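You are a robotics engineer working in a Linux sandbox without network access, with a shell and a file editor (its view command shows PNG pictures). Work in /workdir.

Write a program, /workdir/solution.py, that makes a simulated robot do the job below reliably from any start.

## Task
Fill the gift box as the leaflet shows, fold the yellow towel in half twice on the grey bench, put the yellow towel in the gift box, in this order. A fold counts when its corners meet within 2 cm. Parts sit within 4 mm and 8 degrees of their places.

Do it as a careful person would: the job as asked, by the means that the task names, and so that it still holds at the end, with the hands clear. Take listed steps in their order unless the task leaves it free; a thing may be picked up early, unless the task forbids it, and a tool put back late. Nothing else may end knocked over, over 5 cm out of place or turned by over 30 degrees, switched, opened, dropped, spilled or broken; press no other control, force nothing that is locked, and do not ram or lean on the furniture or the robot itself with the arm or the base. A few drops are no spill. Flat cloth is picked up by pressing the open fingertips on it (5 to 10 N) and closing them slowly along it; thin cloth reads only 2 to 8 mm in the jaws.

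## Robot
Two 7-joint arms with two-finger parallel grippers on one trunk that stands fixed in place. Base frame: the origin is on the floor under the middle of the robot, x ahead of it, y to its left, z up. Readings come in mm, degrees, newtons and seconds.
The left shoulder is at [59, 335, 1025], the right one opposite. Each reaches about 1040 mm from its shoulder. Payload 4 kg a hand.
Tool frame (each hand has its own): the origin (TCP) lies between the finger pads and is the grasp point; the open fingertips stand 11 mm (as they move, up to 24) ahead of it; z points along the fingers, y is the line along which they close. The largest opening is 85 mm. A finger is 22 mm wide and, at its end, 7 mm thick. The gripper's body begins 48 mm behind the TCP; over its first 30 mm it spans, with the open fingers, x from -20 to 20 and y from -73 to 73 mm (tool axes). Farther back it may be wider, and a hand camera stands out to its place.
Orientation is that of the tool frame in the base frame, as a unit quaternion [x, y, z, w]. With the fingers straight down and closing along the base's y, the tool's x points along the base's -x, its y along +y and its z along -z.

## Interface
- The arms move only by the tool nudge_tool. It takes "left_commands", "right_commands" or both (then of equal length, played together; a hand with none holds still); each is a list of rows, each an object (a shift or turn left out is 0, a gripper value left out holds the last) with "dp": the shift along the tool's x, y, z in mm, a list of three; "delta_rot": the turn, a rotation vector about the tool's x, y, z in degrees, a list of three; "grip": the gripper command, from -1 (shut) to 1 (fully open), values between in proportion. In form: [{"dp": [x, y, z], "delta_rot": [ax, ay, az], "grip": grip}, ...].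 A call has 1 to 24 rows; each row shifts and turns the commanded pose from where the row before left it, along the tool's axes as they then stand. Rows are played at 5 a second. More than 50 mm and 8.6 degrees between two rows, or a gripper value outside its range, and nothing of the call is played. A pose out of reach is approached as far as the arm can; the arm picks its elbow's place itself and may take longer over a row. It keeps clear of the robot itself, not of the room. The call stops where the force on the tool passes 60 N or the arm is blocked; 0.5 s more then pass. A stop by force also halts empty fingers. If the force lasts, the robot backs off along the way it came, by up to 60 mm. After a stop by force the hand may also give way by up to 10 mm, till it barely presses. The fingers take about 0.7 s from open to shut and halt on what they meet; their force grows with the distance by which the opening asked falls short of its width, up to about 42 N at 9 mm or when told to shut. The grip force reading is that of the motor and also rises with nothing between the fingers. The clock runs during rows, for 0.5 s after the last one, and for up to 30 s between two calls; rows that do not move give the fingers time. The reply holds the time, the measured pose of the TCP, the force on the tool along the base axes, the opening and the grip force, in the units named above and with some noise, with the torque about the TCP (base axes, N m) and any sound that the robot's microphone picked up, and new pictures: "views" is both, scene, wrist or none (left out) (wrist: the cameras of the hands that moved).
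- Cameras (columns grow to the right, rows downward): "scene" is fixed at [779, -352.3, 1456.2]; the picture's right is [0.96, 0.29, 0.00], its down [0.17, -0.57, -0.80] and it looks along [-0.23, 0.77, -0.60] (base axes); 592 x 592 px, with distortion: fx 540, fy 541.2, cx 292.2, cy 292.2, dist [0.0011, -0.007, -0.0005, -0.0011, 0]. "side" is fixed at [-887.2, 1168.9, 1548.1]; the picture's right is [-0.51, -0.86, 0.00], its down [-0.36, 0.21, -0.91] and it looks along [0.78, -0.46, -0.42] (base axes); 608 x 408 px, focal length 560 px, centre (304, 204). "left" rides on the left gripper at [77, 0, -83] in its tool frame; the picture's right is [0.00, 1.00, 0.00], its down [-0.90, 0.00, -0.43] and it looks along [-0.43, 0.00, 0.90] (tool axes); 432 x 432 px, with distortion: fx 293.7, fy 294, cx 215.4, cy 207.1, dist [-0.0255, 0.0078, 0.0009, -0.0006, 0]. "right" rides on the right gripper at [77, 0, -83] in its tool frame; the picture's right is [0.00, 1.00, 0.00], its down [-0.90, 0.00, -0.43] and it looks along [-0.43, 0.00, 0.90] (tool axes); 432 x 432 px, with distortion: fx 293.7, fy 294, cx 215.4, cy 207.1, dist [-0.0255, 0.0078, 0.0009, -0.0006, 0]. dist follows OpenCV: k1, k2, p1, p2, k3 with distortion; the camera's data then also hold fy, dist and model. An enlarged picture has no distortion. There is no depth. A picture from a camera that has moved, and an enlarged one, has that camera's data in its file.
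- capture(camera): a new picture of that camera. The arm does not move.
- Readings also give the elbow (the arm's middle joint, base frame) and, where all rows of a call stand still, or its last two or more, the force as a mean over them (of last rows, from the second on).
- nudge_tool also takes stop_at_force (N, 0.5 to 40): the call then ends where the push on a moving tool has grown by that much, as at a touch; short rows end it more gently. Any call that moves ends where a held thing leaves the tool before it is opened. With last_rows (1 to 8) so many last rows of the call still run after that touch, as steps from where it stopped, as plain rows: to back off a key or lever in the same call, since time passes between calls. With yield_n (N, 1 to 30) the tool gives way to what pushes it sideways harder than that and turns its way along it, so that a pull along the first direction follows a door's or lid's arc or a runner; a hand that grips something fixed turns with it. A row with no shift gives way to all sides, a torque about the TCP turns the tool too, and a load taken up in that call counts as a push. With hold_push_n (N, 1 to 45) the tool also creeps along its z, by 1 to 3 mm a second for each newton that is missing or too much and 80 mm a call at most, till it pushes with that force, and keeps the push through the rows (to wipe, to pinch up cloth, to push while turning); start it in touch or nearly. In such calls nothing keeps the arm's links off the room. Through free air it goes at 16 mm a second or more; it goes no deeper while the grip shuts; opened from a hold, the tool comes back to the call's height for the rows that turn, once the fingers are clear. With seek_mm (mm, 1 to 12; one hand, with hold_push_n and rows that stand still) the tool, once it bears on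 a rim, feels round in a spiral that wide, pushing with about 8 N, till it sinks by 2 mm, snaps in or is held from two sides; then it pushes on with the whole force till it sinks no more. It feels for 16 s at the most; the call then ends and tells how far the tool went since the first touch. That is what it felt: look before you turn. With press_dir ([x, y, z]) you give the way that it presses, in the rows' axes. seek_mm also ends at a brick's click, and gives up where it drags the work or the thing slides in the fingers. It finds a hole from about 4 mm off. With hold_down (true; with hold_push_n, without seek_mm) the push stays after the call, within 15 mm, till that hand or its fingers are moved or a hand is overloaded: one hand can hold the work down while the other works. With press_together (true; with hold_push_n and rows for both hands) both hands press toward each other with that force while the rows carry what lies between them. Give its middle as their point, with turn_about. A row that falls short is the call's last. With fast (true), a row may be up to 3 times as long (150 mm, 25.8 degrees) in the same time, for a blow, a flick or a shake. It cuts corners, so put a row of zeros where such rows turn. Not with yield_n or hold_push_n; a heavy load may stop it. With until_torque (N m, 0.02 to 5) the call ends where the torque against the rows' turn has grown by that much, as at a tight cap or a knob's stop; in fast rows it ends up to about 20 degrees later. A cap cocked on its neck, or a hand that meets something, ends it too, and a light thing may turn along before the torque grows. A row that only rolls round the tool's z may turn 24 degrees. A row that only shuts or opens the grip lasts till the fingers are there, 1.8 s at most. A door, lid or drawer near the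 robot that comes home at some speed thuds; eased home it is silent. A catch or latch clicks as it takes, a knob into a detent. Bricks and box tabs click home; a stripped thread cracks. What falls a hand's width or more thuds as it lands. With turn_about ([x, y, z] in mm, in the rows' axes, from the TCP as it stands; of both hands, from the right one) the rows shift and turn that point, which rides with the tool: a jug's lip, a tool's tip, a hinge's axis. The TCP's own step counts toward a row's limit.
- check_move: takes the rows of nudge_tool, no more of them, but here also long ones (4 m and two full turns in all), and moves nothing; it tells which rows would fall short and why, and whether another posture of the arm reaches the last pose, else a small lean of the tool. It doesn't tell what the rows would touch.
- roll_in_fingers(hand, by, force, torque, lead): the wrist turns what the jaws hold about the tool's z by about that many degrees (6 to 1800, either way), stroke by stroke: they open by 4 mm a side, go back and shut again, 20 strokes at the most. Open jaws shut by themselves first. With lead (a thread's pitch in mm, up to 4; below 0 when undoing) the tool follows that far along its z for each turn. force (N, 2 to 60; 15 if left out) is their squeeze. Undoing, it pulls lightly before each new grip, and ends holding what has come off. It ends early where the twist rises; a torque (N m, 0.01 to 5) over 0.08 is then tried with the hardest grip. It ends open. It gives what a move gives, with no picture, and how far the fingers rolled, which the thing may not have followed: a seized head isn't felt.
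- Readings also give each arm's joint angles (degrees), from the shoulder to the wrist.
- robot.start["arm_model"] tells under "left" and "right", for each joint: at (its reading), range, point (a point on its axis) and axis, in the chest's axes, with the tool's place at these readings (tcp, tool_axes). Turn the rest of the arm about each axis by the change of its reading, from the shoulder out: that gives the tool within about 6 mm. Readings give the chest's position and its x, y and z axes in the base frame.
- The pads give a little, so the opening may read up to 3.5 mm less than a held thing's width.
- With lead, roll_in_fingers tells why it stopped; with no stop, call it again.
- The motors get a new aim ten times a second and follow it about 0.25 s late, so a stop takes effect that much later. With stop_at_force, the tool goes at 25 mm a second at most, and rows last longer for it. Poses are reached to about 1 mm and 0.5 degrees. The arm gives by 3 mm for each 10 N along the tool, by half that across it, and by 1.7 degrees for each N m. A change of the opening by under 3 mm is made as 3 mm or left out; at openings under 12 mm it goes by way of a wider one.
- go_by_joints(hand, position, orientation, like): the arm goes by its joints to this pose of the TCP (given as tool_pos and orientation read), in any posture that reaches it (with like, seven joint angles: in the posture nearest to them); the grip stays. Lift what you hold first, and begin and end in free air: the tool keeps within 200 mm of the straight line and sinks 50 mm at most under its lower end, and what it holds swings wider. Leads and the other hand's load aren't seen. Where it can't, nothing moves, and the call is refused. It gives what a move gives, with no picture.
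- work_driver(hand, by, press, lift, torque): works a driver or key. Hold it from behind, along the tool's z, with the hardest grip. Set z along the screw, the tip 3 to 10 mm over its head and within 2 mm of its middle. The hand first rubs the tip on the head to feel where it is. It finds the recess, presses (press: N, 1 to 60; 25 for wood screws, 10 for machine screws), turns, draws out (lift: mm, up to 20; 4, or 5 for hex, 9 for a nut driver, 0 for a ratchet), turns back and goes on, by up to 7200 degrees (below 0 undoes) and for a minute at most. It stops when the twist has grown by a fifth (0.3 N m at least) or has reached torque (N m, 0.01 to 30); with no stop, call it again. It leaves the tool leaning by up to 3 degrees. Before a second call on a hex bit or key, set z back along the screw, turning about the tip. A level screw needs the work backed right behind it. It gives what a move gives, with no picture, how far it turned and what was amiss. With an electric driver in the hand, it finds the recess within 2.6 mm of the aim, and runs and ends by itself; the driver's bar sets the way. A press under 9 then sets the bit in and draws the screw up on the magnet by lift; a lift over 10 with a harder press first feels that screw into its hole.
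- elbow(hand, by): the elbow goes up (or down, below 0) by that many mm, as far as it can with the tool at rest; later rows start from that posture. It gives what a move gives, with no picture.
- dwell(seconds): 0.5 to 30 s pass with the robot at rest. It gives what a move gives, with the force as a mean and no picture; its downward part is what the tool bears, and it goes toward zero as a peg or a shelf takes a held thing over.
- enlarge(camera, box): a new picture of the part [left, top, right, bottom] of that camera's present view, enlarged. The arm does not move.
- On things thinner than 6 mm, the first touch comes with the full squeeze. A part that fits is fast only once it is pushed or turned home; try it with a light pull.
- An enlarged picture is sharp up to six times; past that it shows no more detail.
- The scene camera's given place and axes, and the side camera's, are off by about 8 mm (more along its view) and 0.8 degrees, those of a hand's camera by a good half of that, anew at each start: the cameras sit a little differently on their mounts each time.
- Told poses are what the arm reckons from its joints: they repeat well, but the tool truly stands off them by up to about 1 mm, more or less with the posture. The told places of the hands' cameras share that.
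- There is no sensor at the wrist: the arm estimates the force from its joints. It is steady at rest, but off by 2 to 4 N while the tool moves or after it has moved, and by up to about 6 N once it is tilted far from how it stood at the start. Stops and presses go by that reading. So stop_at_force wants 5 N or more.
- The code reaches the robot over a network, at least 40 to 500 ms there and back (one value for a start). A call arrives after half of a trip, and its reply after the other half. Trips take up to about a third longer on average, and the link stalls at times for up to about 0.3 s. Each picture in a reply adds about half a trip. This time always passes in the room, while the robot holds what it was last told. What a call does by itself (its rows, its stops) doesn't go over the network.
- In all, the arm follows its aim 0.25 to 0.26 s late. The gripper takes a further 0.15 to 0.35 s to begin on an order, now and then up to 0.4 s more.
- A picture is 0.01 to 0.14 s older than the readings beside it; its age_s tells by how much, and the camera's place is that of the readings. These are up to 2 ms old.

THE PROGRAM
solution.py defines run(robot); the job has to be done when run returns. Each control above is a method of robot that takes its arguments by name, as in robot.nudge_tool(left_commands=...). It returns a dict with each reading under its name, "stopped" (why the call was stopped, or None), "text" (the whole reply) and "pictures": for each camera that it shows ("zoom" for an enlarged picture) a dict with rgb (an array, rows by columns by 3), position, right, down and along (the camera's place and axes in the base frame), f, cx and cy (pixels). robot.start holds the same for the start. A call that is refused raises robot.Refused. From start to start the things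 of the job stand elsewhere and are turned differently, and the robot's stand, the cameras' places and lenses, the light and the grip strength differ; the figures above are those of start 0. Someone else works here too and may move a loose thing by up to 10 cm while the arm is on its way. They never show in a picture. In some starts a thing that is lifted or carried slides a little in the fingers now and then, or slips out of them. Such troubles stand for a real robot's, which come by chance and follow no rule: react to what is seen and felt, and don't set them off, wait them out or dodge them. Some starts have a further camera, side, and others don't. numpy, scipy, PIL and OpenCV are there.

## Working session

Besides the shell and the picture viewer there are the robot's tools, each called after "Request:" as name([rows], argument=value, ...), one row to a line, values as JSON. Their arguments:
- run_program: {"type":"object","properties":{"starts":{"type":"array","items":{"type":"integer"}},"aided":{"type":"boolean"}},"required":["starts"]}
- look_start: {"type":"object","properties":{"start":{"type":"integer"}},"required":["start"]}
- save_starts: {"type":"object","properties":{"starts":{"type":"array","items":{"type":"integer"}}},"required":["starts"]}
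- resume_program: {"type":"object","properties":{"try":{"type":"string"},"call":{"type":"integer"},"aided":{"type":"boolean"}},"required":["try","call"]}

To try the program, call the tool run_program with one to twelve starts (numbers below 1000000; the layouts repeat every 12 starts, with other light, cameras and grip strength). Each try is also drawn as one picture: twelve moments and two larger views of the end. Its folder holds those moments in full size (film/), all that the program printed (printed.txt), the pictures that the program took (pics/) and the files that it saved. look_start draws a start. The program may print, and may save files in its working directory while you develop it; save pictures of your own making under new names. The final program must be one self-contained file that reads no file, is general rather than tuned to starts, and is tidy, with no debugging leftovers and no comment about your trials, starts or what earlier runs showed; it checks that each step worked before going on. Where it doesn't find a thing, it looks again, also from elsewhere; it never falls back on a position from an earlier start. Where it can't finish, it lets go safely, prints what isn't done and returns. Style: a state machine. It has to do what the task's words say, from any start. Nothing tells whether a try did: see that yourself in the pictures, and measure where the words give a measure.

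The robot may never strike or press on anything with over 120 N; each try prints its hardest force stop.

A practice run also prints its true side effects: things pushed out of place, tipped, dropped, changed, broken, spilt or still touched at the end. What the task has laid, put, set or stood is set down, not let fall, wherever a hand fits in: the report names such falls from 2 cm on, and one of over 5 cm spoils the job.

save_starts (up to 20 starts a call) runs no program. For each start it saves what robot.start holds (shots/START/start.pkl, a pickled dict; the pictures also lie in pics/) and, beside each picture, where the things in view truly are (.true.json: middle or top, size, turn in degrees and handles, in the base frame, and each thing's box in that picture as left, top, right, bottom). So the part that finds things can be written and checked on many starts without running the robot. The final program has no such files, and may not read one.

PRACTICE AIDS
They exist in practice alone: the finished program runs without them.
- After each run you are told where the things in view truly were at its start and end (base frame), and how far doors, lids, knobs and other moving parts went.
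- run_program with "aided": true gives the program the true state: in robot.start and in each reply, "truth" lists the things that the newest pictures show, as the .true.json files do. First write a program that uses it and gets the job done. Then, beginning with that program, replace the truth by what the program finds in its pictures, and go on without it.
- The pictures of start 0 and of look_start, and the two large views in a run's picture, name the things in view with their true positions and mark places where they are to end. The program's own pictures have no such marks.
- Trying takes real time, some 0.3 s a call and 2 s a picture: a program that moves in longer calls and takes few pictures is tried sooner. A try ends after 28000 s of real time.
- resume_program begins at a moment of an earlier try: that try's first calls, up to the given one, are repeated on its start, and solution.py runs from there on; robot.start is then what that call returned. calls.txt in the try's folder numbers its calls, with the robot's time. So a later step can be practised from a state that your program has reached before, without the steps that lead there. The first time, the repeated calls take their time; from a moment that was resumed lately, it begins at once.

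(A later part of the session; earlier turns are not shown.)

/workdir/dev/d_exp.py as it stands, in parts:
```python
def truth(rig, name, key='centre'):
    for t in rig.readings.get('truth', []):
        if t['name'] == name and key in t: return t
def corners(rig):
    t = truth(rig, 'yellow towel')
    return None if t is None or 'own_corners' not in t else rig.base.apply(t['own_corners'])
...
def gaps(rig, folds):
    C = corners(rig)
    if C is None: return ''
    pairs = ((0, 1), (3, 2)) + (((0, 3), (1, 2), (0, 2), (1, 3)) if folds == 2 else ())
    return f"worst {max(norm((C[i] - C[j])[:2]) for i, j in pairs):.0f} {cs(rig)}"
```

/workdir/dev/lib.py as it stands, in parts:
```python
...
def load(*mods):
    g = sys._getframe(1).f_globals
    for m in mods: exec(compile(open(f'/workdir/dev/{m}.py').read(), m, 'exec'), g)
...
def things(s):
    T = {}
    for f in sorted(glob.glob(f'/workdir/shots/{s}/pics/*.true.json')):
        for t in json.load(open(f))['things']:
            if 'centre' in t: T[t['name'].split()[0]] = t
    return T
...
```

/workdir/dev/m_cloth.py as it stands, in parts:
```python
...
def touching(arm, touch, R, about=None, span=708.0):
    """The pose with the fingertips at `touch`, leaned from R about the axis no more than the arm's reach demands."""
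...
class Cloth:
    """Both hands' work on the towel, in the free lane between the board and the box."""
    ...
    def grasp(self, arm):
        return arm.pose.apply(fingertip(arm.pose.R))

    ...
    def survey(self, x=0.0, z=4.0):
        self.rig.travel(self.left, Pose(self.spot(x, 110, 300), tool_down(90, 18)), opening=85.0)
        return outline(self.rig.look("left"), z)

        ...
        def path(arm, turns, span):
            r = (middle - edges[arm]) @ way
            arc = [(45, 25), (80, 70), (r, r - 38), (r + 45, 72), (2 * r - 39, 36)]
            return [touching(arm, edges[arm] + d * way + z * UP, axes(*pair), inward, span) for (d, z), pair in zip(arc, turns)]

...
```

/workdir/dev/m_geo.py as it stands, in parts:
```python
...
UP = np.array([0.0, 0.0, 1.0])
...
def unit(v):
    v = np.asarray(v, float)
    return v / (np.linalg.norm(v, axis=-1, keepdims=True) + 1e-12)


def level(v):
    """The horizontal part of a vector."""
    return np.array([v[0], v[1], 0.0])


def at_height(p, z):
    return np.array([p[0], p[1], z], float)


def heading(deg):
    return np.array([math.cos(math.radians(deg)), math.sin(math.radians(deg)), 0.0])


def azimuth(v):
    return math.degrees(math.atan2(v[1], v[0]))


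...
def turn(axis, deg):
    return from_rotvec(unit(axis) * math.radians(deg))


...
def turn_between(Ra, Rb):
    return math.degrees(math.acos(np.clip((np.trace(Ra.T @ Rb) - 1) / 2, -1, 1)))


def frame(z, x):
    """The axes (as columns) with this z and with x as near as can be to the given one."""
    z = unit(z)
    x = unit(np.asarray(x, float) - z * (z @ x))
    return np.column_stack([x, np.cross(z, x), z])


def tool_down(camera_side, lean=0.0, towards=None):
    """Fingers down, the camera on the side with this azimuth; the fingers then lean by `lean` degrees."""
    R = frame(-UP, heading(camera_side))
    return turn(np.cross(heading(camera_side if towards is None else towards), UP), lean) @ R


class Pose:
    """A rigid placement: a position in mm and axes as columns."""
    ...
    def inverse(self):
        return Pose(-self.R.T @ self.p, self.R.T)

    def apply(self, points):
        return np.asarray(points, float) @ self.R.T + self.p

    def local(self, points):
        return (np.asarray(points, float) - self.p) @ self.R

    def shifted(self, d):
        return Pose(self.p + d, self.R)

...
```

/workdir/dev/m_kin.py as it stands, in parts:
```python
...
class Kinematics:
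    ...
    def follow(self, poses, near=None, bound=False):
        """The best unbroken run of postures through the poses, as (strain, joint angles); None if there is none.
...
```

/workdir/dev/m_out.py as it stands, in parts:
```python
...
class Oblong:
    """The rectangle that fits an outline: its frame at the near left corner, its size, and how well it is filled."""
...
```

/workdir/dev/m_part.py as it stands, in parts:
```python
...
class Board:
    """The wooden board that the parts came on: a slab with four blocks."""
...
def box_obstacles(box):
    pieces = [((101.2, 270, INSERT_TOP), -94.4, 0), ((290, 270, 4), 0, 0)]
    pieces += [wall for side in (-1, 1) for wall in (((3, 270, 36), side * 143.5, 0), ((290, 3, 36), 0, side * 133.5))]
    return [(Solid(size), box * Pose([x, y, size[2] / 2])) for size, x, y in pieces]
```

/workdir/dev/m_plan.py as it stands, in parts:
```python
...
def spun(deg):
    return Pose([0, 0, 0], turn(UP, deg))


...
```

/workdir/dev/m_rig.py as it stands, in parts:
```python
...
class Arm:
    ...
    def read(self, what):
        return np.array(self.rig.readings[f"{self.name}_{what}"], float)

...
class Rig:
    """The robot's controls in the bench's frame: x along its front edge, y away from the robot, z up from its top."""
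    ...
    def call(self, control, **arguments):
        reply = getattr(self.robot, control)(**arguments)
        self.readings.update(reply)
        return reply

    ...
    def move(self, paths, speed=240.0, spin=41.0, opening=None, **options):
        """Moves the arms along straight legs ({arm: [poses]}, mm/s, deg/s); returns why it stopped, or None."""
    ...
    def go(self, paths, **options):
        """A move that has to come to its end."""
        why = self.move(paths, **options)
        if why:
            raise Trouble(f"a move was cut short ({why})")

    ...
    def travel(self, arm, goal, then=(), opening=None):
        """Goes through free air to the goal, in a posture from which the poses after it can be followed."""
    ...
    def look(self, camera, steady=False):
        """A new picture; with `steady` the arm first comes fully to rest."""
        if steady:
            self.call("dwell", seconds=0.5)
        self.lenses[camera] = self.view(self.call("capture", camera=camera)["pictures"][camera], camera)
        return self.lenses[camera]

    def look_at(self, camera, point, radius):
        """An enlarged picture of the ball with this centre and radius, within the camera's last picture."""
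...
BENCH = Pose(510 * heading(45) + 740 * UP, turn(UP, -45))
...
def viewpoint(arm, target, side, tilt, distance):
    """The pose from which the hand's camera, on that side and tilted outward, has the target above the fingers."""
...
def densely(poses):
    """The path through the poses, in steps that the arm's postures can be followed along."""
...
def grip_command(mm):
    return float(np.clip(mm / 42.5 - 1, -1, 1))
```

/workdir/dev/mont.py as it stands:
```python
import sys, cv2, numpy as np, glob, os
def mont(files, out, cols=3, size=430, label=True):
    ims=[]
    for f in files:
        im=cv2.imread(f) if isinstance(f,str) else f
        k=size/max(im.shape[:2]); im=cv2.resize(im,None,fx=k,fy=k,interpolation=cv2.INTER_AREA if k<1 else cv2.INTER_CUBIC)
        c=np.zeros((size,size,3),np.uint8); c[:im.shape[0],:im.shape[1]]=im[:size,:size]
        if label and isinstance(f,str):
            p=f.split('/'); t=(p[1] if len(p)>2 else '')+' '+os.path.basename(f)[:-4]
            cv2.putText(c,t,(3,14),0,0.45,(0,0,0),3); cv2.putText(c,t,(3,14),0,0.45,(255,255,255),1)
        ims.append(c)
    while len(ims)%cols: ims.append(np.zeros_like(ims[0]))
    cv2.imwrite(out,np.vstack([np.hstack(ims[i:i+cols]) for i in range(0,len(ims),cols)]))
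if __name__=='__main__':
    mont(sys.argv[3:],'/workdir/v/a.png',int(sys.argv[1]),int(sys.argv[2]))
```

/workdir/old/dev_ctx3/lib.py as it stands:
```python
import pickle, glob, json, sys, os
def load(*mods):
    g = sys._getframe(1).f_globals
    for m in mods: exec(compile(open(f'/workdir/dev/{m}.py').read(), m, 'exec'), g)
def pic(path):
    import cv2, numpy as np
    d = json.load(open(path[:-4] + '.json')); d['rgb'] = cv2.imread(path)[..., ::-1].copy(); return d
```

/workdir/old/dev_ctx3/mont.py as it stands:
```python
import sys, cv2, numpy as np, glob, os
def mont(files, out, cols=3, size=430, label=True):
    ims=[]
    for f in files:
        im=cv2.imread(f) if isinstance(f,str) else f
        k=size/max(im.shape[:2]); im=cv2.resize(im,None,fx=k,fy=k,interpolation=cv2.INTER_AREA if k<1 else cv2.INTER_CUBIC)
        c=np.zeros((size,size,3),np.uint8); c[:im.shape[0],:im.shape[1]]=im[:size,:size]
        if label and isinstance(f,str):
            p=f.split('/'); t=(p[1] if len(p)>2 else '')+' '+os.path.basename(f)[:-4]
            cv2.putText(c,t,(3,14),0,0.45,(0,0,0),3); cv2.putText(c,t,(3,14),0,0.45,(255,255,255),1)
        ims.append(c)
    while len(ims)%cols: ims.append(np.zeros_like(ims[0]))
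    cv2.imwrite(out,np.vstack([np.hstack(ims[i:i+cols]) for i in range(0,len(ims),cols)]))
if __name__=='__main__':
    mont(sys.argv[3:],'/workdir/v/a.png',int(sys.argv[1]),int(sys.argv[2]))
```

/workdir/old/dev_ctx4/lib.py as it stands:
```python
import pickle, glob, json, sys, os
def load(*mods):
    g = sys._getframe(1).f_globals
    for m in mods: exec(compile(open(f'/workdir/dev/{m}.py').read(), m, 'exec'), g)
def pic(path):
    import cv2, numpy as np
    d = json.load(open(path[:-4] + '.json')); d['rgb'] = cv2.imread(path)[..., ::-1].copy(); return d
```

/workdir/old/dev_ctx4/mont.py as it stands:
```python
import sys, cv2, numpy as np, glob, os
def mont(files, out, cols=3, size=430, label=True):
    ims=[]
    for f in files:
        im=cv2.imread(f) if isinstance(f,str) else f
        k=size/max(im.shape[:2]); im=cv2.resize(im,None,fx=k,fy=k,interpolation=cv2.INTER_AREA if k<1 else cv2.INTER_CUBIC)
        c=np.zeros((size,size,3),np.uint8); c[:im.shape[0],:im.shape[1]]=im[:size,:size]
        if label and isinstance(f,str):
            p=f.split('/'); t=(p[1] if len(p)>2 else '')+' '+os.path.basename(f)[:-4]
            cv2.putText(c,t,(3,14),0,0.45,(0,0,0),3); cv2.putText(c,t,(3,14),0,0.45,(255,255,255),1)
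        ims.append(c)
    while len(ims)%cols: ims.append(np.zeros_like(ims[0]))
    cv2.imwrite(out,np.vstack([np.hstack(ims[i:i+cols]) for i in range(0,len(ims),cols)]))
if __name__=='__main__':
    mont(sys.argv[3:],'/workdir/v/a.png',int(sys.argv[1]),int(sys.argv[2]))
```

```bash
cd /workdir/dev; cat > x_base.py <<'E'
MOUNTS = {-46: ([4.9774, 4.0327, -3.0233, -0.0062, 0.0022, 0.0009], None)}
def deg(p, r): return [*p, *np.radians(r) / 10]
MOUNTS[129] = deg([1.3,-4.6,5.9], [-3.4,0.6,2.3]), deg([3.1,0.3,5.8], [0.2,2.3,0])
def I(x): return str(np.round(x).astype(int).tolist()).replace(' ', '')
def S(s, tag, *arms):
    line = f"{tag} {s.rig.robot.clock:.0f} " + ' '.join(f'{a.name[0].upper()}{I(s.grasp(a))}w{a.width:.1f}' for a in arms) + ' ' + gaps(s.rig, 2)
    note(line); print(line)
def true_pose(rig, name):
    t = truth(rig, name); p = rig.base.apply(t['centre']); return Pose(level(p), turn(UP, t['yaw'] + 45))
def begin(robot, key):
    rig = Rig(robot, BENCH); rig.look('scene')
    box = true_pose(rig, 'gift box'); board = true_pose(rig, 'keepsake board') if truth(rig, 'keepsake board') else Pose([-304, 180, 0])
    s = Cloth(rig, box, board, box_obstacles(box) + [(solid, board * Pose(m)) for solid, m in Board.pieces])
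    for arm in (rig.left, rig.right):
        if arm.width < 15: arm.opening = 0.0
    s.box = box; rig.mounts['left'][:] = MOUNTS[key][0]; note('MOUNTED', [float(v) for v in MOUNTS[key][0]])
    if MOUNTS[key][1] is not None: rig.mounts['right'][:] = MOUNTS[key][1]
    return s
E
cat > x3.py <<'E'
OVERHANG = 32.0
def flat_tool(axes, pitch, yaw, side=1):
    return axes @ turn(ALONG, -pitch) @ frame(heading(90 + yaw), heading(90 + yaw + 90 * side))
LAY = ((70, 300), (78, 185), (55, 148), (-5, 95), (-42, 62), (-60, 42))
def plan(s, x, bay):
    arm, options = s.left, []
    for end in (bay, bay * spun(180)):
        for yaw in range(-20, 31, 10):
            for side in (1, -1):
                try:
                    take = touching(arm, np.array([x, 3, 18.0]), flat_tool(np.eye(3), 28, yaw, side), ALONG)
                    R = flat_tool(end.R, 38, yaw, side)
                    way = [touching(arm, end.apply([0, y, z]), R, span=712) for y, z in LAY]
                except Trouble: continue
                run = arm.kin.follow(densely([take.shifted([0, -50, -15]), take, take.shifted([0, 100, 280]), *way]), arm.joints)
                if run: options.append((run[0] / 10 + 2 * max(turn_between(p.R, R) for p in way) + turn_between(take.R, flat_tool(np.eye(3), 28, yaw, side)) / 2 + abs(yaw) / 10, yaw, side, take, way, end, run[1][0]))
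    options.sort(key=lambda o: o[0]); print([(round(o[0]), o[1], o[2]) for o in options[:5]])
    return options[0][1:]
def slide(s, stack, x):
    arm, rig = s.left, s.rig
    hem = stack.frame * Pose([stack.size[0] / 2, 0, 0])
    pose = touching(arm, hem.apply([0, 85, 0]), hem.R @ tool_down(90))
    rig.travel(arm, pose.shifted(85 * UP), [pose], opening=70.0)
    rig.go({arm: [pose.shifted(38 * UP)]})
    rig.move({arm: [pose.shifted(-3 * UP)]}, speed=25.0, stop_at_force=5); S(s, 'PRESS', arm); print(arm.force)
    goal = Pose([x, -OVERHANG, 0]) * hem.inverse() * arm.pose
    rig.move({arm: [goal]}, speed=80.0); S(s, 'SLID', arm); print(arm.force)
    rig.move({arm: [arm.pose.shifted(70 * UP)]})
def carry(s, x, bay):
    arm, rig = s.left, s.rig
    yaw, side, take, way, end, q = plan(s, x, bay)
    up = take.R[:, 1] * np.sign(take.R[2, 1]); low = take.shifted(-22 * up + 4 * AWAY)
    rig.travel(arm, low.shifted([0, -60, 0]), [low], opening=85.0); rig.look('left')
    rig.go({arm: [low]}, speed=60.0); S(s, 'IN', arm); rig.look('left'); rig.look_at('scene', take.p, 120)
    step = (take.R.T @ (take.p - low.p) / 5).tolist()
    rig.call('nudge_tool', left_commands=[{'dp': step, 'grip': grip_command(mm)} for mm in (72, 59, 46, 33, 20)] + [{'grip': -1}]); arm.opening = 0.0
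    S(s, 'GRIP', arm); rig.look('left'); rig.look_at('scene', take.p, 120)
    lift = [touching(arm, s.grasp(arm) + [d, y, z], take.R, ALONG) for d, y, z in ((0, 15, 50), (0, 65, 140), (0, 130, 220), (0, 130, 285))]
    rig.go({arm: lift}, speed=110.0); S(s, 'LIFT', arm); rig.look('scene'); rig.look_at('scene', s.grasp(arm) - 80 * UP, 170)
    rig.travel(arm, way[0], way[1:]); S(s, 'OVER', arm)
    rig.go({arm: way[1:]}, speed=110.0); S(s, 'DOWN', arm); rig.look('scene'); rig.look_at('scene', end.p, 170)
    up = arm.pose.R[:, 1] * np.sign(arm.pose.R[2, 1]); a = arm.pose
    rig.move({arm: [a.shifted(8 * up), a.shifted(14 * up)]}, speed=40.0, opening=38.0); S(s, 'OPEN', arm)
    rig.move({arm: [arm.pose.shifted(end.R @ [0, -32, 3]), arm.pose.shifted(end.R @ [0, -50, 60])]}, speed=50.0); S(s, 'LAID', arm)
    print(I(end.local(corners(rig))))
    rig.travel(arm, viewpoint(arm, end.p, 90, -17, 400)); rig.look('left')
def run(robot):
    s = begin(robot, KEY); rig = s.rig; S(s, 'START')
    rig.travel(s.right, RIGHT_PARKED); stack = Oblong(s.survey(-70, 14.0)); print(I(stack.frame.p), I(stack.size))
    x = min(s.bounds[1] - 97, 150)
    slide(s, stack, x)
    ring = s.survey(x - s.lane.p[0], 14.0); stack = Oblong(ring); print(I(stack.frame.p), I(stack.size), azimuth(stack.frame.R[:, 0])); S(s, 'SEEN')
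    carry(s, stack.frame.apply([stack.size[0] / 2, 0, 0])[0], s.box * BAY)
E
echo 'KEY=-46' > k.py; ./mx x3.py k.py
cat > t_carry.py <<'E'
from lib import *
load('m_geo','m_kin','m_rig','d_exp','m_col','m_out','m_box','m_part','m_hand','m_plan','m_pack','m_cloth','x3')
note=lambda *a:0
class Rb: start=pickle.load(open('/workdir/shots/0/start.pkl','rb'))
rig=Rig(Rb,BENCH)
for k in range(12):
    t=things(k)['gift']; b=BENCH.inverse()*Pose(at_height(t['centre'],740),turn(UP,t['yaw'])); s=Cloth(rig,b,Pose([-260,190,0]),[])
    x=min(s.bounds[1]-97,150); print(k,round(x),end=' ')
    try: r=plan(s,x,b*BAY)
    except IndexError: pass
E
python3 t_carry.py
```

```text
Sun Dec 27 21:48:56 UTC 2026
0 81 [(8, 10, -1), (8, 20, -1), (8, 0, -1), (9, 30, -1), (9, 0, 1)]
1 150 [(7, -10, -1), (9, -10, 1), (17, 0, -1), (19, 0, 1), (54, 10, -1)]
2 78 [(6, 10, -1), (6, 20, -1), (6, 0, -1), (7, 30, -1), (8, 0, 1)]
3 100 [(7, 10, -1), (8, 20, -1), (9, 30, -1), (9, 10, 1), (11, 20, 1)]
4 7 [(8, 20, -1), (9, 30, -1), (10, 20, 1), (12, 30, 1), (118, 20, -1)]
5 123 [(5, 0, -1), (6, 10, -1), (7, 0, 1), (8, -10, -1), (9, 10, 1)]
6 129 [(26, -10, -1), (27, -10, 1), (59, 0, -1), (61, 0, 1), (75, 30, -1)]
7 146 [(7, 10, -1), (8, 20, -1), (9, 30, -1), (9, 10, 1), (11, 20, 1)]
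8 104 [(6, 0, -1), (8, 0, 1), (10, 10, -1), (13, 10, 1), (50, 20, -1)]
9 89 [(6, 10, -1), (7, 20, -1), (7, 30, -1), (7, 0, -1), (8, 0, 1)]
10 150 [(7, 0, -1), (7, 10, -1), (7, 0, 1), (8, 20, -1), (9, 30, -1)]
11 117 [(6, 0, -1), (6, 10, -1), (8, 0, 1), (9, -10, -1), (9, 10, 1)]
```

Request:
resume_program(try="035_start1", call=121, aided=true)

```text
start 1: the program ran to its end; ended at 308 s after 30 calls; force stops 0; side effects: none; picture: runs/038_start1/film.png
truly, at the start (base frame, mm): gift box middle [783.0, 183.0, 758.0], turned -46.0 degrees; orange souvenir cup middle [462.0, 789.0, 760.0], turned -38.0 degrees; green sticker roll middle [330.0, 659.0, 772.0], turned 119.0 degrees; purple pin box middle [298.0, 603.0, 774.0], turned 140.0 degrees; pink bead box middle [378.0, 694.0, 779.0], turned -62.0 degrees; red face paint stick middle [367.0, 776.0, 775.0], turned -134.0 degrees; blue face paint stick middle [188.0, 590.0, 775.0], turned 135.0 degrees; black face paint stick middle [373.0, 600.0, 784.0], turned -135.0 degrees; teal face paint stick middle [290.0, 468.0, 775.0], turned -145.0 degrees; yellow towel middle [572.0, 416.0, 771.0], its own corners [[503.0, 330.0, 743.0], [582.0, 407.0, 743.0], [622.0, 511.0, 753.0], [535.0, 372.0, 808.0]], 17% lying open; grey bench top [948.0, 325.0, 740.0], turned -45.0 degrees; gift box top [817.0, 148.0, 744.0], turned -46.0 degrees; keepsake board middle [343.0, 633.0, 751.0], turned -45.0 degrees; leaflet middle [766.0, 615.0, 873.0], turned -48.0 degrees
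truly, at the end (base frame, mm): gift box middle [783.0, 183.0, 758.0], turned -46.0 degrees; orange souvenir cup middle [462.0, 789.0, 760.0], turned -38.0 degrees; green sticker roll middle [330.0, 659.0, 772.0], turned 119.0 degrees; purple pin box middle [298.0, 603.0, 774.0], turned 140.0 degrees; pink bead box middle [412.0, 665.0, 768.0], turned -135.0 degrees; red face paint stick middle [367.0, 776.0, 775.0], turned -134.0 degrees; blue face paint stick middle [188.0, 590.0, 775.0], turned 135.0 degrees; black face paint stick middle [378.0, 618.0, 772.0], turned 153.0 degrees; teal face paint stick middle [313.0, 495.0, 750.0], turned 134.0 degrees; yellow towel middle [823.0, 145.0, 758.0], its own corners [[714.0, 128.0, 770.0], [704.0, 132.0, 755.0], [709.0, 128.0, 747.0], [722.0, 96.0, 747.0]], 26% lying open; grey bench top [948.0, 325.0, 740.0], turned -45.0 degrees; gift box top [817.0, 148.0, 744.0], turned -46.0 degrees
START 0  worst 18 [[-65,63,29],[-78,51,18],[-77,54,7],[-69,51,3]]
[-78,50,0] [145,209]
PRESS 267 L[0,130,7]w70.5 worst 19 [[-65,64,28],[-79,51,18],[-77,55,7],[-69,51,3]]
[ 1.13137085 -2.40416306  3.2       ]
SLID 270 L[149,52,7]w70.5 worst 18 [[87,-17,27],[75,-31,16],[76,-26,4],[85,-29,-1]]
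[-2.19203102 -0.07071068  2.6       ]
[77,-38,0] [144,215] 0.21066328772632337
SEEN 273  worst 19 [[88,-18,28],[75,-32,16],[77,-27,3],[85,-29,-2]]
[(7, -10, -1), (8, -10, 1), (17, 0, -1), (19, 0, 1), (53, 10, -1)]
IN 281 L[149,-3,-2]w85.2 worst 19 [[88,-18,28],[75,-32,16],[77,-27,3],[85,-29,-2]]
GRIP 285 L[149,3,18]w9.6 worst 17 [[90,-17,29],[79,-31,21],[82,-29,9],[92,-31,5]]
LIFT 290 L[149,133,303]w9.6 worst 29 [[90,113,312],[87,92,293],[97,90,280],[108,90,279]]
OVER 294 L[475,242,304]w9.6 worst 35 [[416,227,319],[413,201,302],[422,198,290],[434,197,288]]
DOWN 298 L[472,110,46]w9.6 worst 59 [[414,97,62],[402,86,50],[406,85,39],[455,61,29]]
OPEN 301 L[473,118,58]w38.4 worst 46 [[416,93,57],[406,84,44],[409,83,32],[448,65,24]]
LAID 303 L[471,68,117]w38.4 worst 40 [[414,85,30],[404,81,15],[411,82,7],[443,68,7]]
[[-57,-88,26],[-67,-92,11],[-61,-91,3],[-29,-104,3]]
```

```bash
cd /workdir/dev; ls ../runs/038_start1/pics/*.png | tail -14; python3 - <<'E'
import glob,cv2,os
from mont import mont
fs=sorted(glob.glob('/workdir/runs/038_start1/pics/*.png'),key=lambda f:int(os.path.basename(f).split('_')[0]))[-12:]
ims=[]
for f in fs:
    im=cv2.imread(f); cv2.putText(im,os.path.basename(f)[:-4],(3,20),0,.7,(0,255,255),2); ims.append(im)
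mont(ims,'/workdir/v/a.png',4,432)
E
```

```text
../runs/038_start1/pics/155_scene.png
../runs/038_start1/pics/158_left.png
../runs/038_start1/pics/166_left.png
../runs/038_start1/pics/168_left.png
../runs/038_start1/pics/170_left.png
../runs/038_start1/pics/171_zoom.png
../runs/038_start1/pics/174_left.png
../runs/038_start1/pics/175_zoom.png
../runs/038_start1/pics/177_scene.png
../runs/038_start1/pics/178_zoom.png
../runs/038_start1/pics/181_scene.png
../runs/038_start1/pics/182_zoom.png
../runs/038_start1/pics/186_left.png
```

View /workdir/v/a.png

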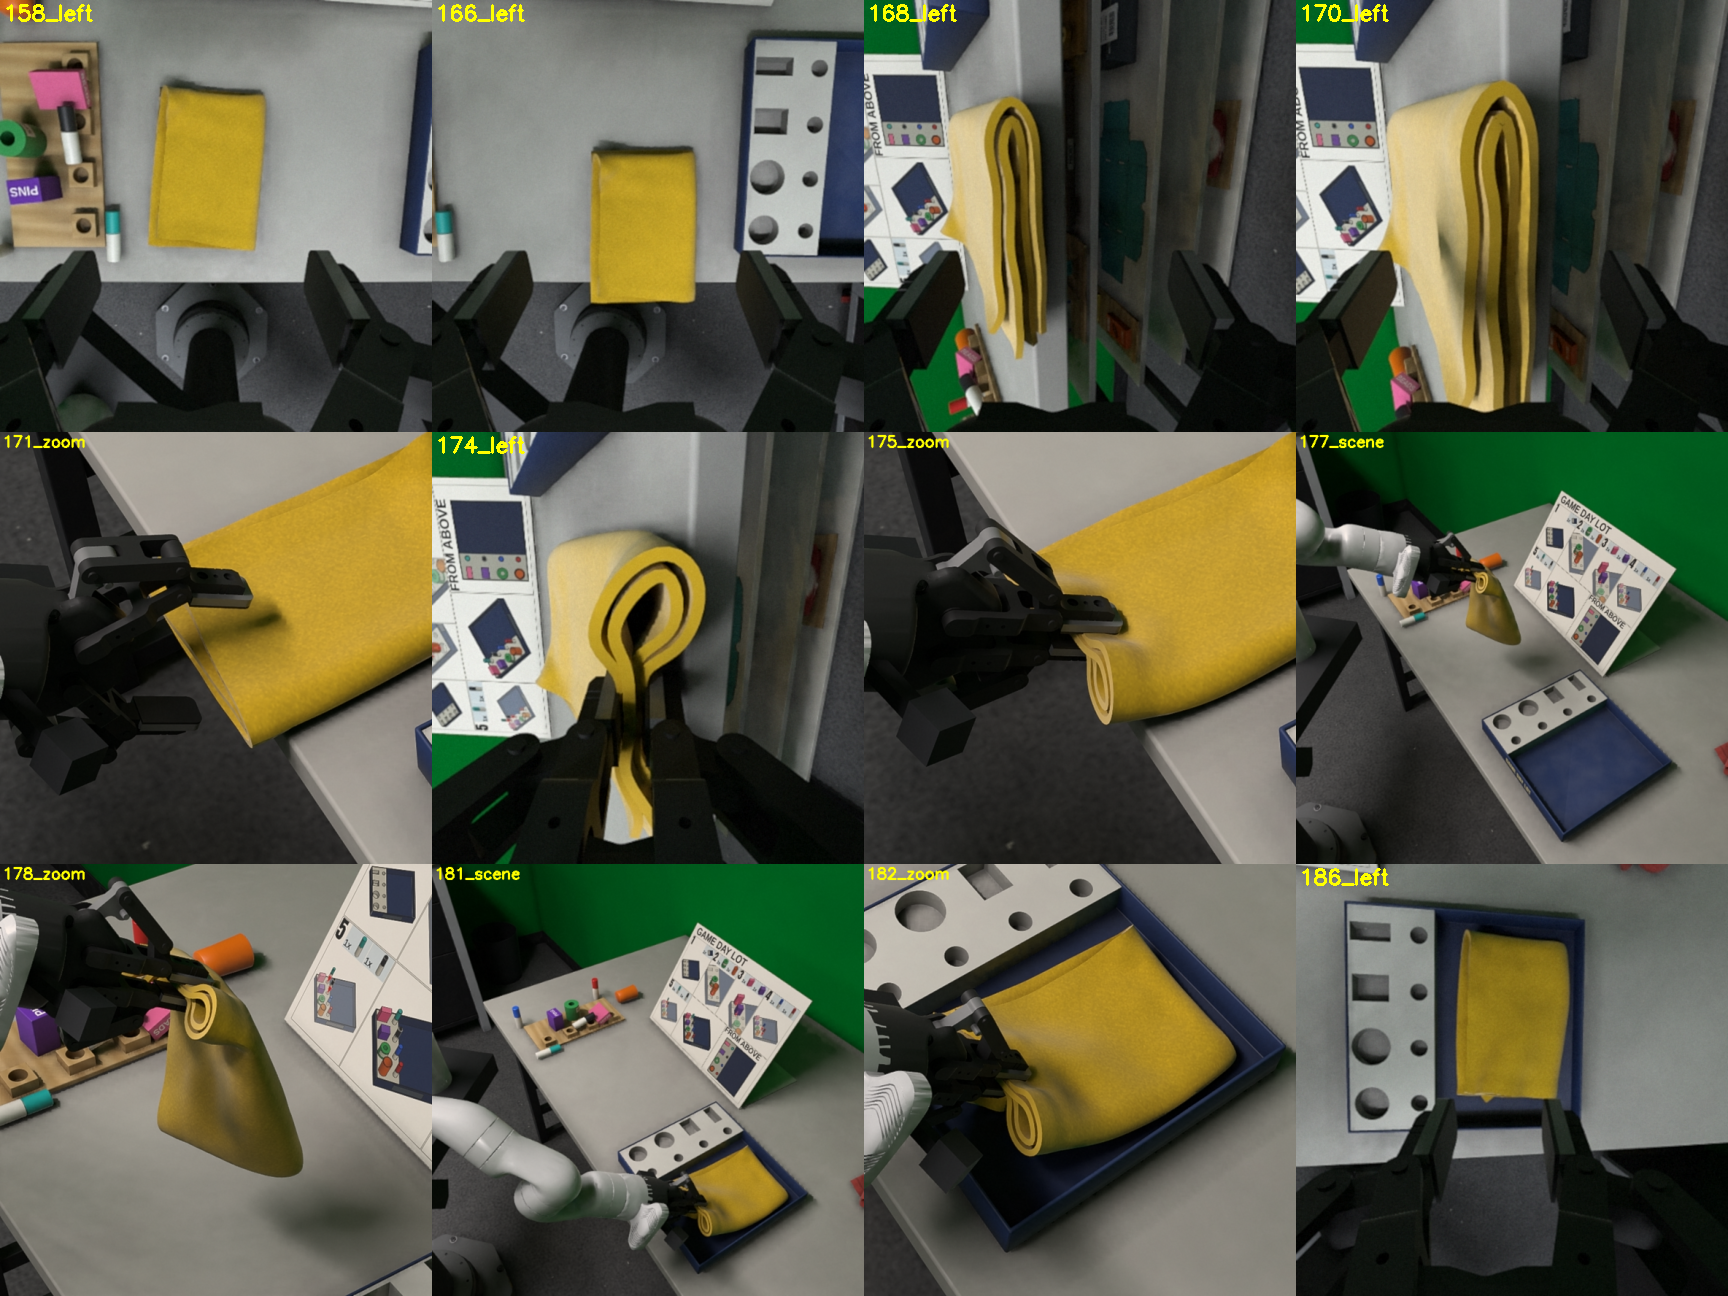

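```bash
cd /workdir/dev; python3 - <<'E'
s=open('x3.py').read()
s=s.replace("LAY = ((70, 300), (78, 185), (55, 148), (-5, 95), (-42, 62), (-60, 42))",
"LAY = ((92, 300, 88), (100, 180, 88), (72, 148, 85), (5, 95, 75), (-40, 56, 65), (-60, 32, 55))\nGRIP = 58.0")
s=s.replace("""                    R = flat_tool(end.R, 38, yaw, side)
                    way = [touching(arm, end.apply([0, y, z]), R, span=712) for y, z in LAY]
""","""                    Rs = [flat_tool(end.R, pitch, yaw, side) for _, _, pitch in LAY]
                    way = [touching(arm, end.apply([GRIP - 72, y, z]), R, unit(np.cross(level(end.p - arm.kin.shoulder), UP)) + 2 * end.R[:, 0], span=714) for (y, z, _), R in zip(LAY, Rs)]
""")
s=s.replace("2 * max(turn_between(p.R, R) for p in way)","0.6 * max(turn_between(p.R, R) for p, R in zip(way, Rs))")
s=s.replace("take, take.shifted([0, 100, 280]), *way]","take, touching(arm, np.array([x, 170, 300.0]), flat_tool(np.eye(3), 88, yaw, side), ALONG), *way]")
s=s.replace("print([(round(o[0]), o[1], o[2]) for o in options[:5]])","print([(round(o[0]), o[1], o[2]) for o in options[:4]], [round(turn_between(p.R, flat_tool(options[0][5].R, l[2], *options[0][1:3]))) for p, l in zip(options[0][4], LAY)])")
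s=s.replace("lift = [touching(arm, s.grasp(arm) + [d, y, z], take.R, ALONG) for d, y, z in ((0, 15, 50), (0, 65, 140), (0, 130, 220), (0, 130, 285))]",
"lift = [touching(arm, s.grasp(arm) + [0, y, z], flat_tool(np.eye(3), pitch, yaw, side), ALONG) for y, z, pitch in ((12, 30, 45), (50, 80, 65), (110, 135, 80), (160, 200, 88), (160, 285, 88))]")
s=s.replace("stack.frame.apply([stack.size[0] / 2, 0, 0])[0]","stack.frame.apply([GRIP, 0, 0])[0]")
s=s.replace("rig.move({arm: [arm.pose.shifted(end.R @ [0, -32, 3]), arm.pose.shifted(end.R @ [0, -50, 60])]}","rig.move({arm: [arm.pose.shifted(end.R @ [0, -28, 10]), arm.pose.shifted(end.R @ [0, -45, 70])]}")
open('x3.py','w').write(s)
E
sed -i 's/r=plan(s,x,/r=plan(s,x-14,/' t_carry.py; python3 t_carry.py; ./mx x3.py k.py
```

```text
0 81 [(13, 30, -1), (16, 30, 1), (17, 20, -1), (20, 20, 1)] [6, 0, 0, 0, 0, 0]
1 150 [(25, -10, -1), (27, -10, 1), (29, 0, -1), (33, 0, 1)] [29, 21, 14, 0, 0, 0]
2 78 [(15, 0, -1), (17, 0, 1), (18, 10, -1), (22, 10, 1)] [13, 4, 0, 0, 0, 0]
3 100 [(14, 30, -1), (17, 30, 1), (20, 20, -1), (22, 20, 1)] [8, 0, 0, 0, 0, 0]
4 7 [(13, 30, -1), (15, 20, -1), (18, 20, 1)] [7, 0, 0, 0, 0, 0]
5 123 [(18, 0, -1), (20, 0, 1), (23, 10, -1), (27, 10, 1)] [19, 9, 1, 0, 0, 0]
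6 129 [(26, -10, -1), (29, -10, 1)] [30, 19, 14, 2, 0, 0]
7 146 [(20, 30, -1), (24, 20, -1), (27, 20, 1), (30, 10, -1)] [17, 9, 2, 0, 0, 0]
8 104 [(24, 0, -1), (27, 0, 1), (30, 10, -1), (33, 10, 1)] [30, 22, 14, 0, 0, 0]
9 89 [(22, 0, -1), (24, 10, -1), (24, 0, 1), (26, 20, -1)] [25, 18, 9, 0, 0, 0]
10 150 [(24, 30, -1), (25, 20, -1), (28, 20, 1), (29, 10, -1)] [24, 18, 9, 0, 0, 0]
11 117 [(27, 0, -1), (29, 0, 1), (31, 10, -1), (34, 10, 1)] [34, 27, 19, 0, 0, 0]
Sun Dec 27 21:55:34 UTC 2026
```

Request:
resume_program(try="035_start1", call=121, aided=true)

```text
start 1: the program ran to its end; ended at 295 s after 27 calls; force stops 0; side effects: rally towel is still touched; picture: runs/039_start1/film.png
truly, at the start (base frame, mm): gift box middle [783.0, 183.0, 758.0], turned -46.0 degrees; orange souvenir cup middle [462.0, 789.0, 760.0], turned -38.0 degrees; green sticker roll middle [330.0, 659.0, 772.0], turned 119.0 degrees; purple pin box middle [298.0, 603.0, 774.0], turned 140.0 degrees; pink bead box middle [378.0, 694.0, 779.0], turned -62.0 degrees; red face paint stick middle [367.0, 776.0, 775.0], turned -134.0 degrees; blue face paint stick middle [188.0, 590.0, 775.0], turned 135.0 degrees; black face paint stick middle [373.0, 600.0, 784.0], turned -135.0 degrees; teal face paint stick middle [290.0, 468.0, 775.0], turned -145.0 degrees; yellow towel middle [572.0, 416.0, 771.0], its own corners [[503.0, 330.0, 743.0], [582.0, 407.0, 743.0], [622.0, 511.0, 753.0], [535.0, 372.0, 808.0]], 17% lying open; grey bench top [948.0, 325.0, 740.0], turned -45.0 degrees; gift box top [817.0, 148.0, 744.0], turned -46.0 degrees; keepsake board middle [343.0, 633.0, 751.0], turned -45.0 degrees; leaflet middle [766.0, 615.0, 873.0],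 turned -48.0 degrees
truly, at the end (base frame, mm): gift box middle [783.0, 183.0, 758.0], turned -46.0 degrees; orange souvenir cup middle [462.0, 789.0, 760.0], turned -38.0 degrees; green sticker roll middle [330.0, 659.0, 772.0], turned 119.0 degrees; purple pin box middle [298.0, 603.0, 774.0], turned 140.0 degrees; pink bead box middle [412.0, 665.0, 768.0], turned -135.0 degrees; red face paint stick middle [367.0, 776.0, 775.0], turned -134.0 degrees; blue face paint stick middle [188.0, 590.0, 775.0], turned 135.0 degrees; black face paint stick middle [378.0, 618.0, 772.0], turned 153.0 degrees; teal face paint stick middle [313.0, 495.0, 750.0], turned 134.0 degrees; yellow towel middle [865.0, 222.0, 1110.0], its own corners [[838.0, 287.0, 1188.0], [819.0, 295.0, 1176.0], [814.0, 280.0, 1162.0], [815.0, 269.0, 1162.0]], 10% lying open; grey bench top [948.0, 325.0, 740.0], turned -45.0 degrees; gift box top [817.0, 148.0, 744.0], turned -46.0 degrees
START 0  worst 18 [[-65,63,29],[-78,51,18],[-77,54,7],[-69,51,3]]
[-77,50,0] [144,209]
PRESS 267 L[2,129,7]w70.5 worst 19 [[-65,64,28],[-79,51,18],[-77,55,7],[-69,51,3]]
[ 1.41421356 -2.2627417   3.1       ]
SLID 270 L[151,53,7]w70.5 worst 18 [[88,-16,28],[76,-30,16],[77,-26,4],[86,-28,-1]]
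[-1.97989899 -0.14142136  2.8       ]
[77,-37,0] [145,215] 0.5163976932449234
SEEN 273  worst 19 [[88,-17,28],[76,-31,16],[78,-26,4],[86,-28,-1]]
[(25, -10, -1), (26, -10, 1), (29, 0, -1), (32, 0, 1)] [29, 21, 14, 0, 0, 0]
IN 280 L[134,-4,-2]w85.2 worst 19 [[88,-17,28],[76,-31,16],[78,-26,4],[86,-28,-1]]
GRIP 284 L[135,3,17]w9.6 worst 20 [[89,-9,37],[78,-26,26],[82,-25,14],[92,-26,10]]
LIFT 290 L[134,164,302]w9.6 worst 43 [[100,184,326],[82,173,332],[85,149,326],[99,141,324]]
o way to the place")
<run_path>.Trouble: the left arm finds no way to the place
```

```bash
cd /workdir/dev; cat > t_last.py <<'E'
import glob,cv2,os,sys
from mont import mont
d=sorted(glob.glob(f'/workdir/runs/{sys.argv[1]}'))[-1]
fs=sorted(glob.glob(d+'/pics/*.png'),key=lambda f:int(os.path.basename(f).split('_')[0]))
fs=[fs[-int(k)] for k in sys.argv[4].split(',')]
ims=[]
for f in fs:
    im=cv2.imread(f); cv2.putText(im,os.path.basename(f)[:-4],(3,20),0,.7,(0,255,255),2); ims.append(im)
mont(ims,'/workdir/v/a.png',int(sys.argv[2]),int(sys.argv[3]))
E
python3 t_last.py '039*' 4 400 7,4,2,1
```

```text
(no output)
```

View /workdir/v/a.png

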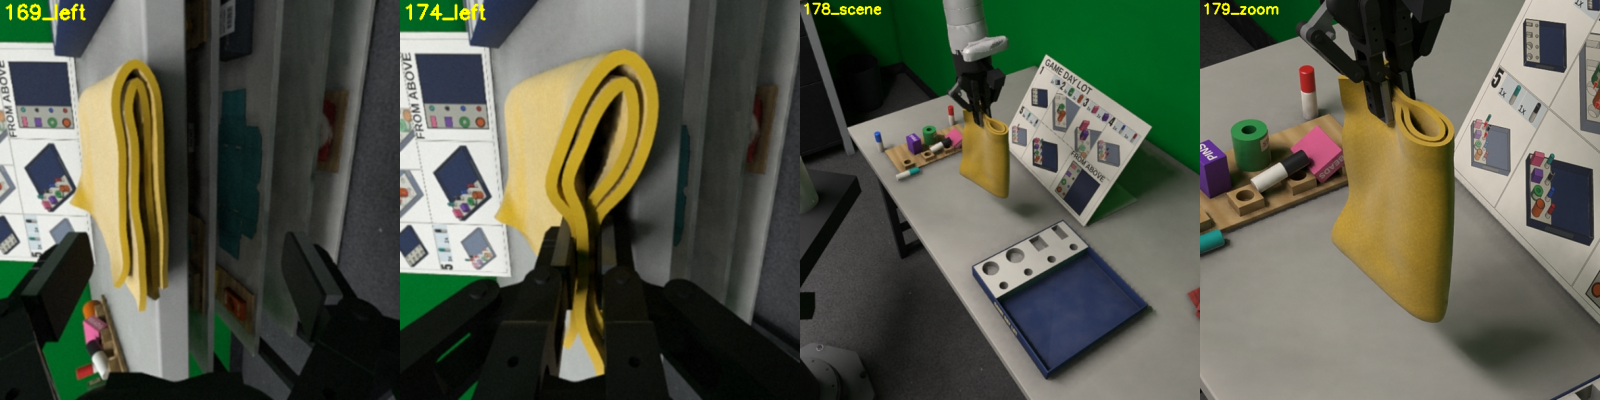

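```bash
cd /workdir; tail -32 runs/039_start1/log.txt | grep -v '^ \|^$' | cut -c1-330
```

```text
[14 280.3]   . nudge  l[438.4, 247.0, 750.0] w85.2 F[1.1, -2.1, -0.1] J[80, 72, 29, 134, 102, 34, -125]   (3s)
[14 280.3] IN 280 L[134,-4,-2]w85.2 worst 19 [[88,-17,28],[76,-31,16],[78,-26,4],[86,-28,-1]]
[15 280.3]   . captu {'camera': 'left'}    (2s)
[16 280.3]   . enlar {'camera': 'scene', 'box': [110, 288, 256, 434]}    (2s)
[17 283.8]   . nudge  l[443.5, 251.5, 768.9] w9.6 F[1.9, -1.2, -0.7] J[80, 68, 30, 135, 103, 34, -123]   (9s)
[17 283.8] GRIP 284 L[135,3,17]w9.6 worst 20 [[89,-9,37],[78,-26,26],[82,-25,14],[92,-26,10]]
[18 283.8]   . captu {'camera': 'left'}    (2s)
[19 283.8]   . enlar {'camera': 'scene', 'box': [110, 288, 256, 434]}    (4s)
[20 289.5]   . nudge  l[575.1, 376.2, 1067.5] w9.6 F[1.0, -1.1, -3.9] J[24, 29, 56, 76, 147, -82, -104]   (28s)
[20 289.5] LIFT 290 L[134,164,302]w9.6 worst 43 [[100,184,326],[82,173,332],[85,149,326],[99,141,324]]
[21 289.5]   . captu {'camera': 'scene'}    (3s)
[22 289.5]   . enlar {'camera': 'scene', 'box': [164, 120, 385, 341]}    (4s)
[22 289.5] REFUSED go_by_joints it found no way there; nothing moved
[23 294.0]   . go_by  l[834.2, 241.7, 1195.9] w9.6 F[-1.4, -0.9, -2.2] J[21, 34, 41, 65, 115, -46, -71]   (14s)
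[23 294.0] REFUSED go_by_joints it found no way there; nothing moved
[23 294.0] REFUSED go_by_joints it found no way there; nothing moved
[23 294.0] REFUSED go_by_joints it found no way there; nothing moved
[23 294.0] Traceback (most recent call last):
<run_path>.Trouble: the left arm finds no way to the place
[23 294.0] real 133.7
```

```bash
cd /workdir/dev; python3 - <<'E'
import pickle
log=pickle.load(open('/workdir/runs/037_start0/log.pkl','rb'))
for n,k,r in (log[5],log[-1]): print(n,{a:(b if a!='text' else b[:60]) for a,b in r.items() if a not in('truth',)})
E
```

```text
check_move {'stopped': None, 'text': 'left hand would fall short: row 1 (row 1: joint 4 at its end', 'left hand would fall short': 'row 1 (row 1: joint 4 at its end (1 is at the shoulder); short by 227.0 mm and 86.0 degrees; another posture of the arm reaches the last pose)', 'pictures': {}}
check_move {'stopped': None, 'text': 'every row is in reach', 'every row is in reach': '', 'pictures': {}}
```

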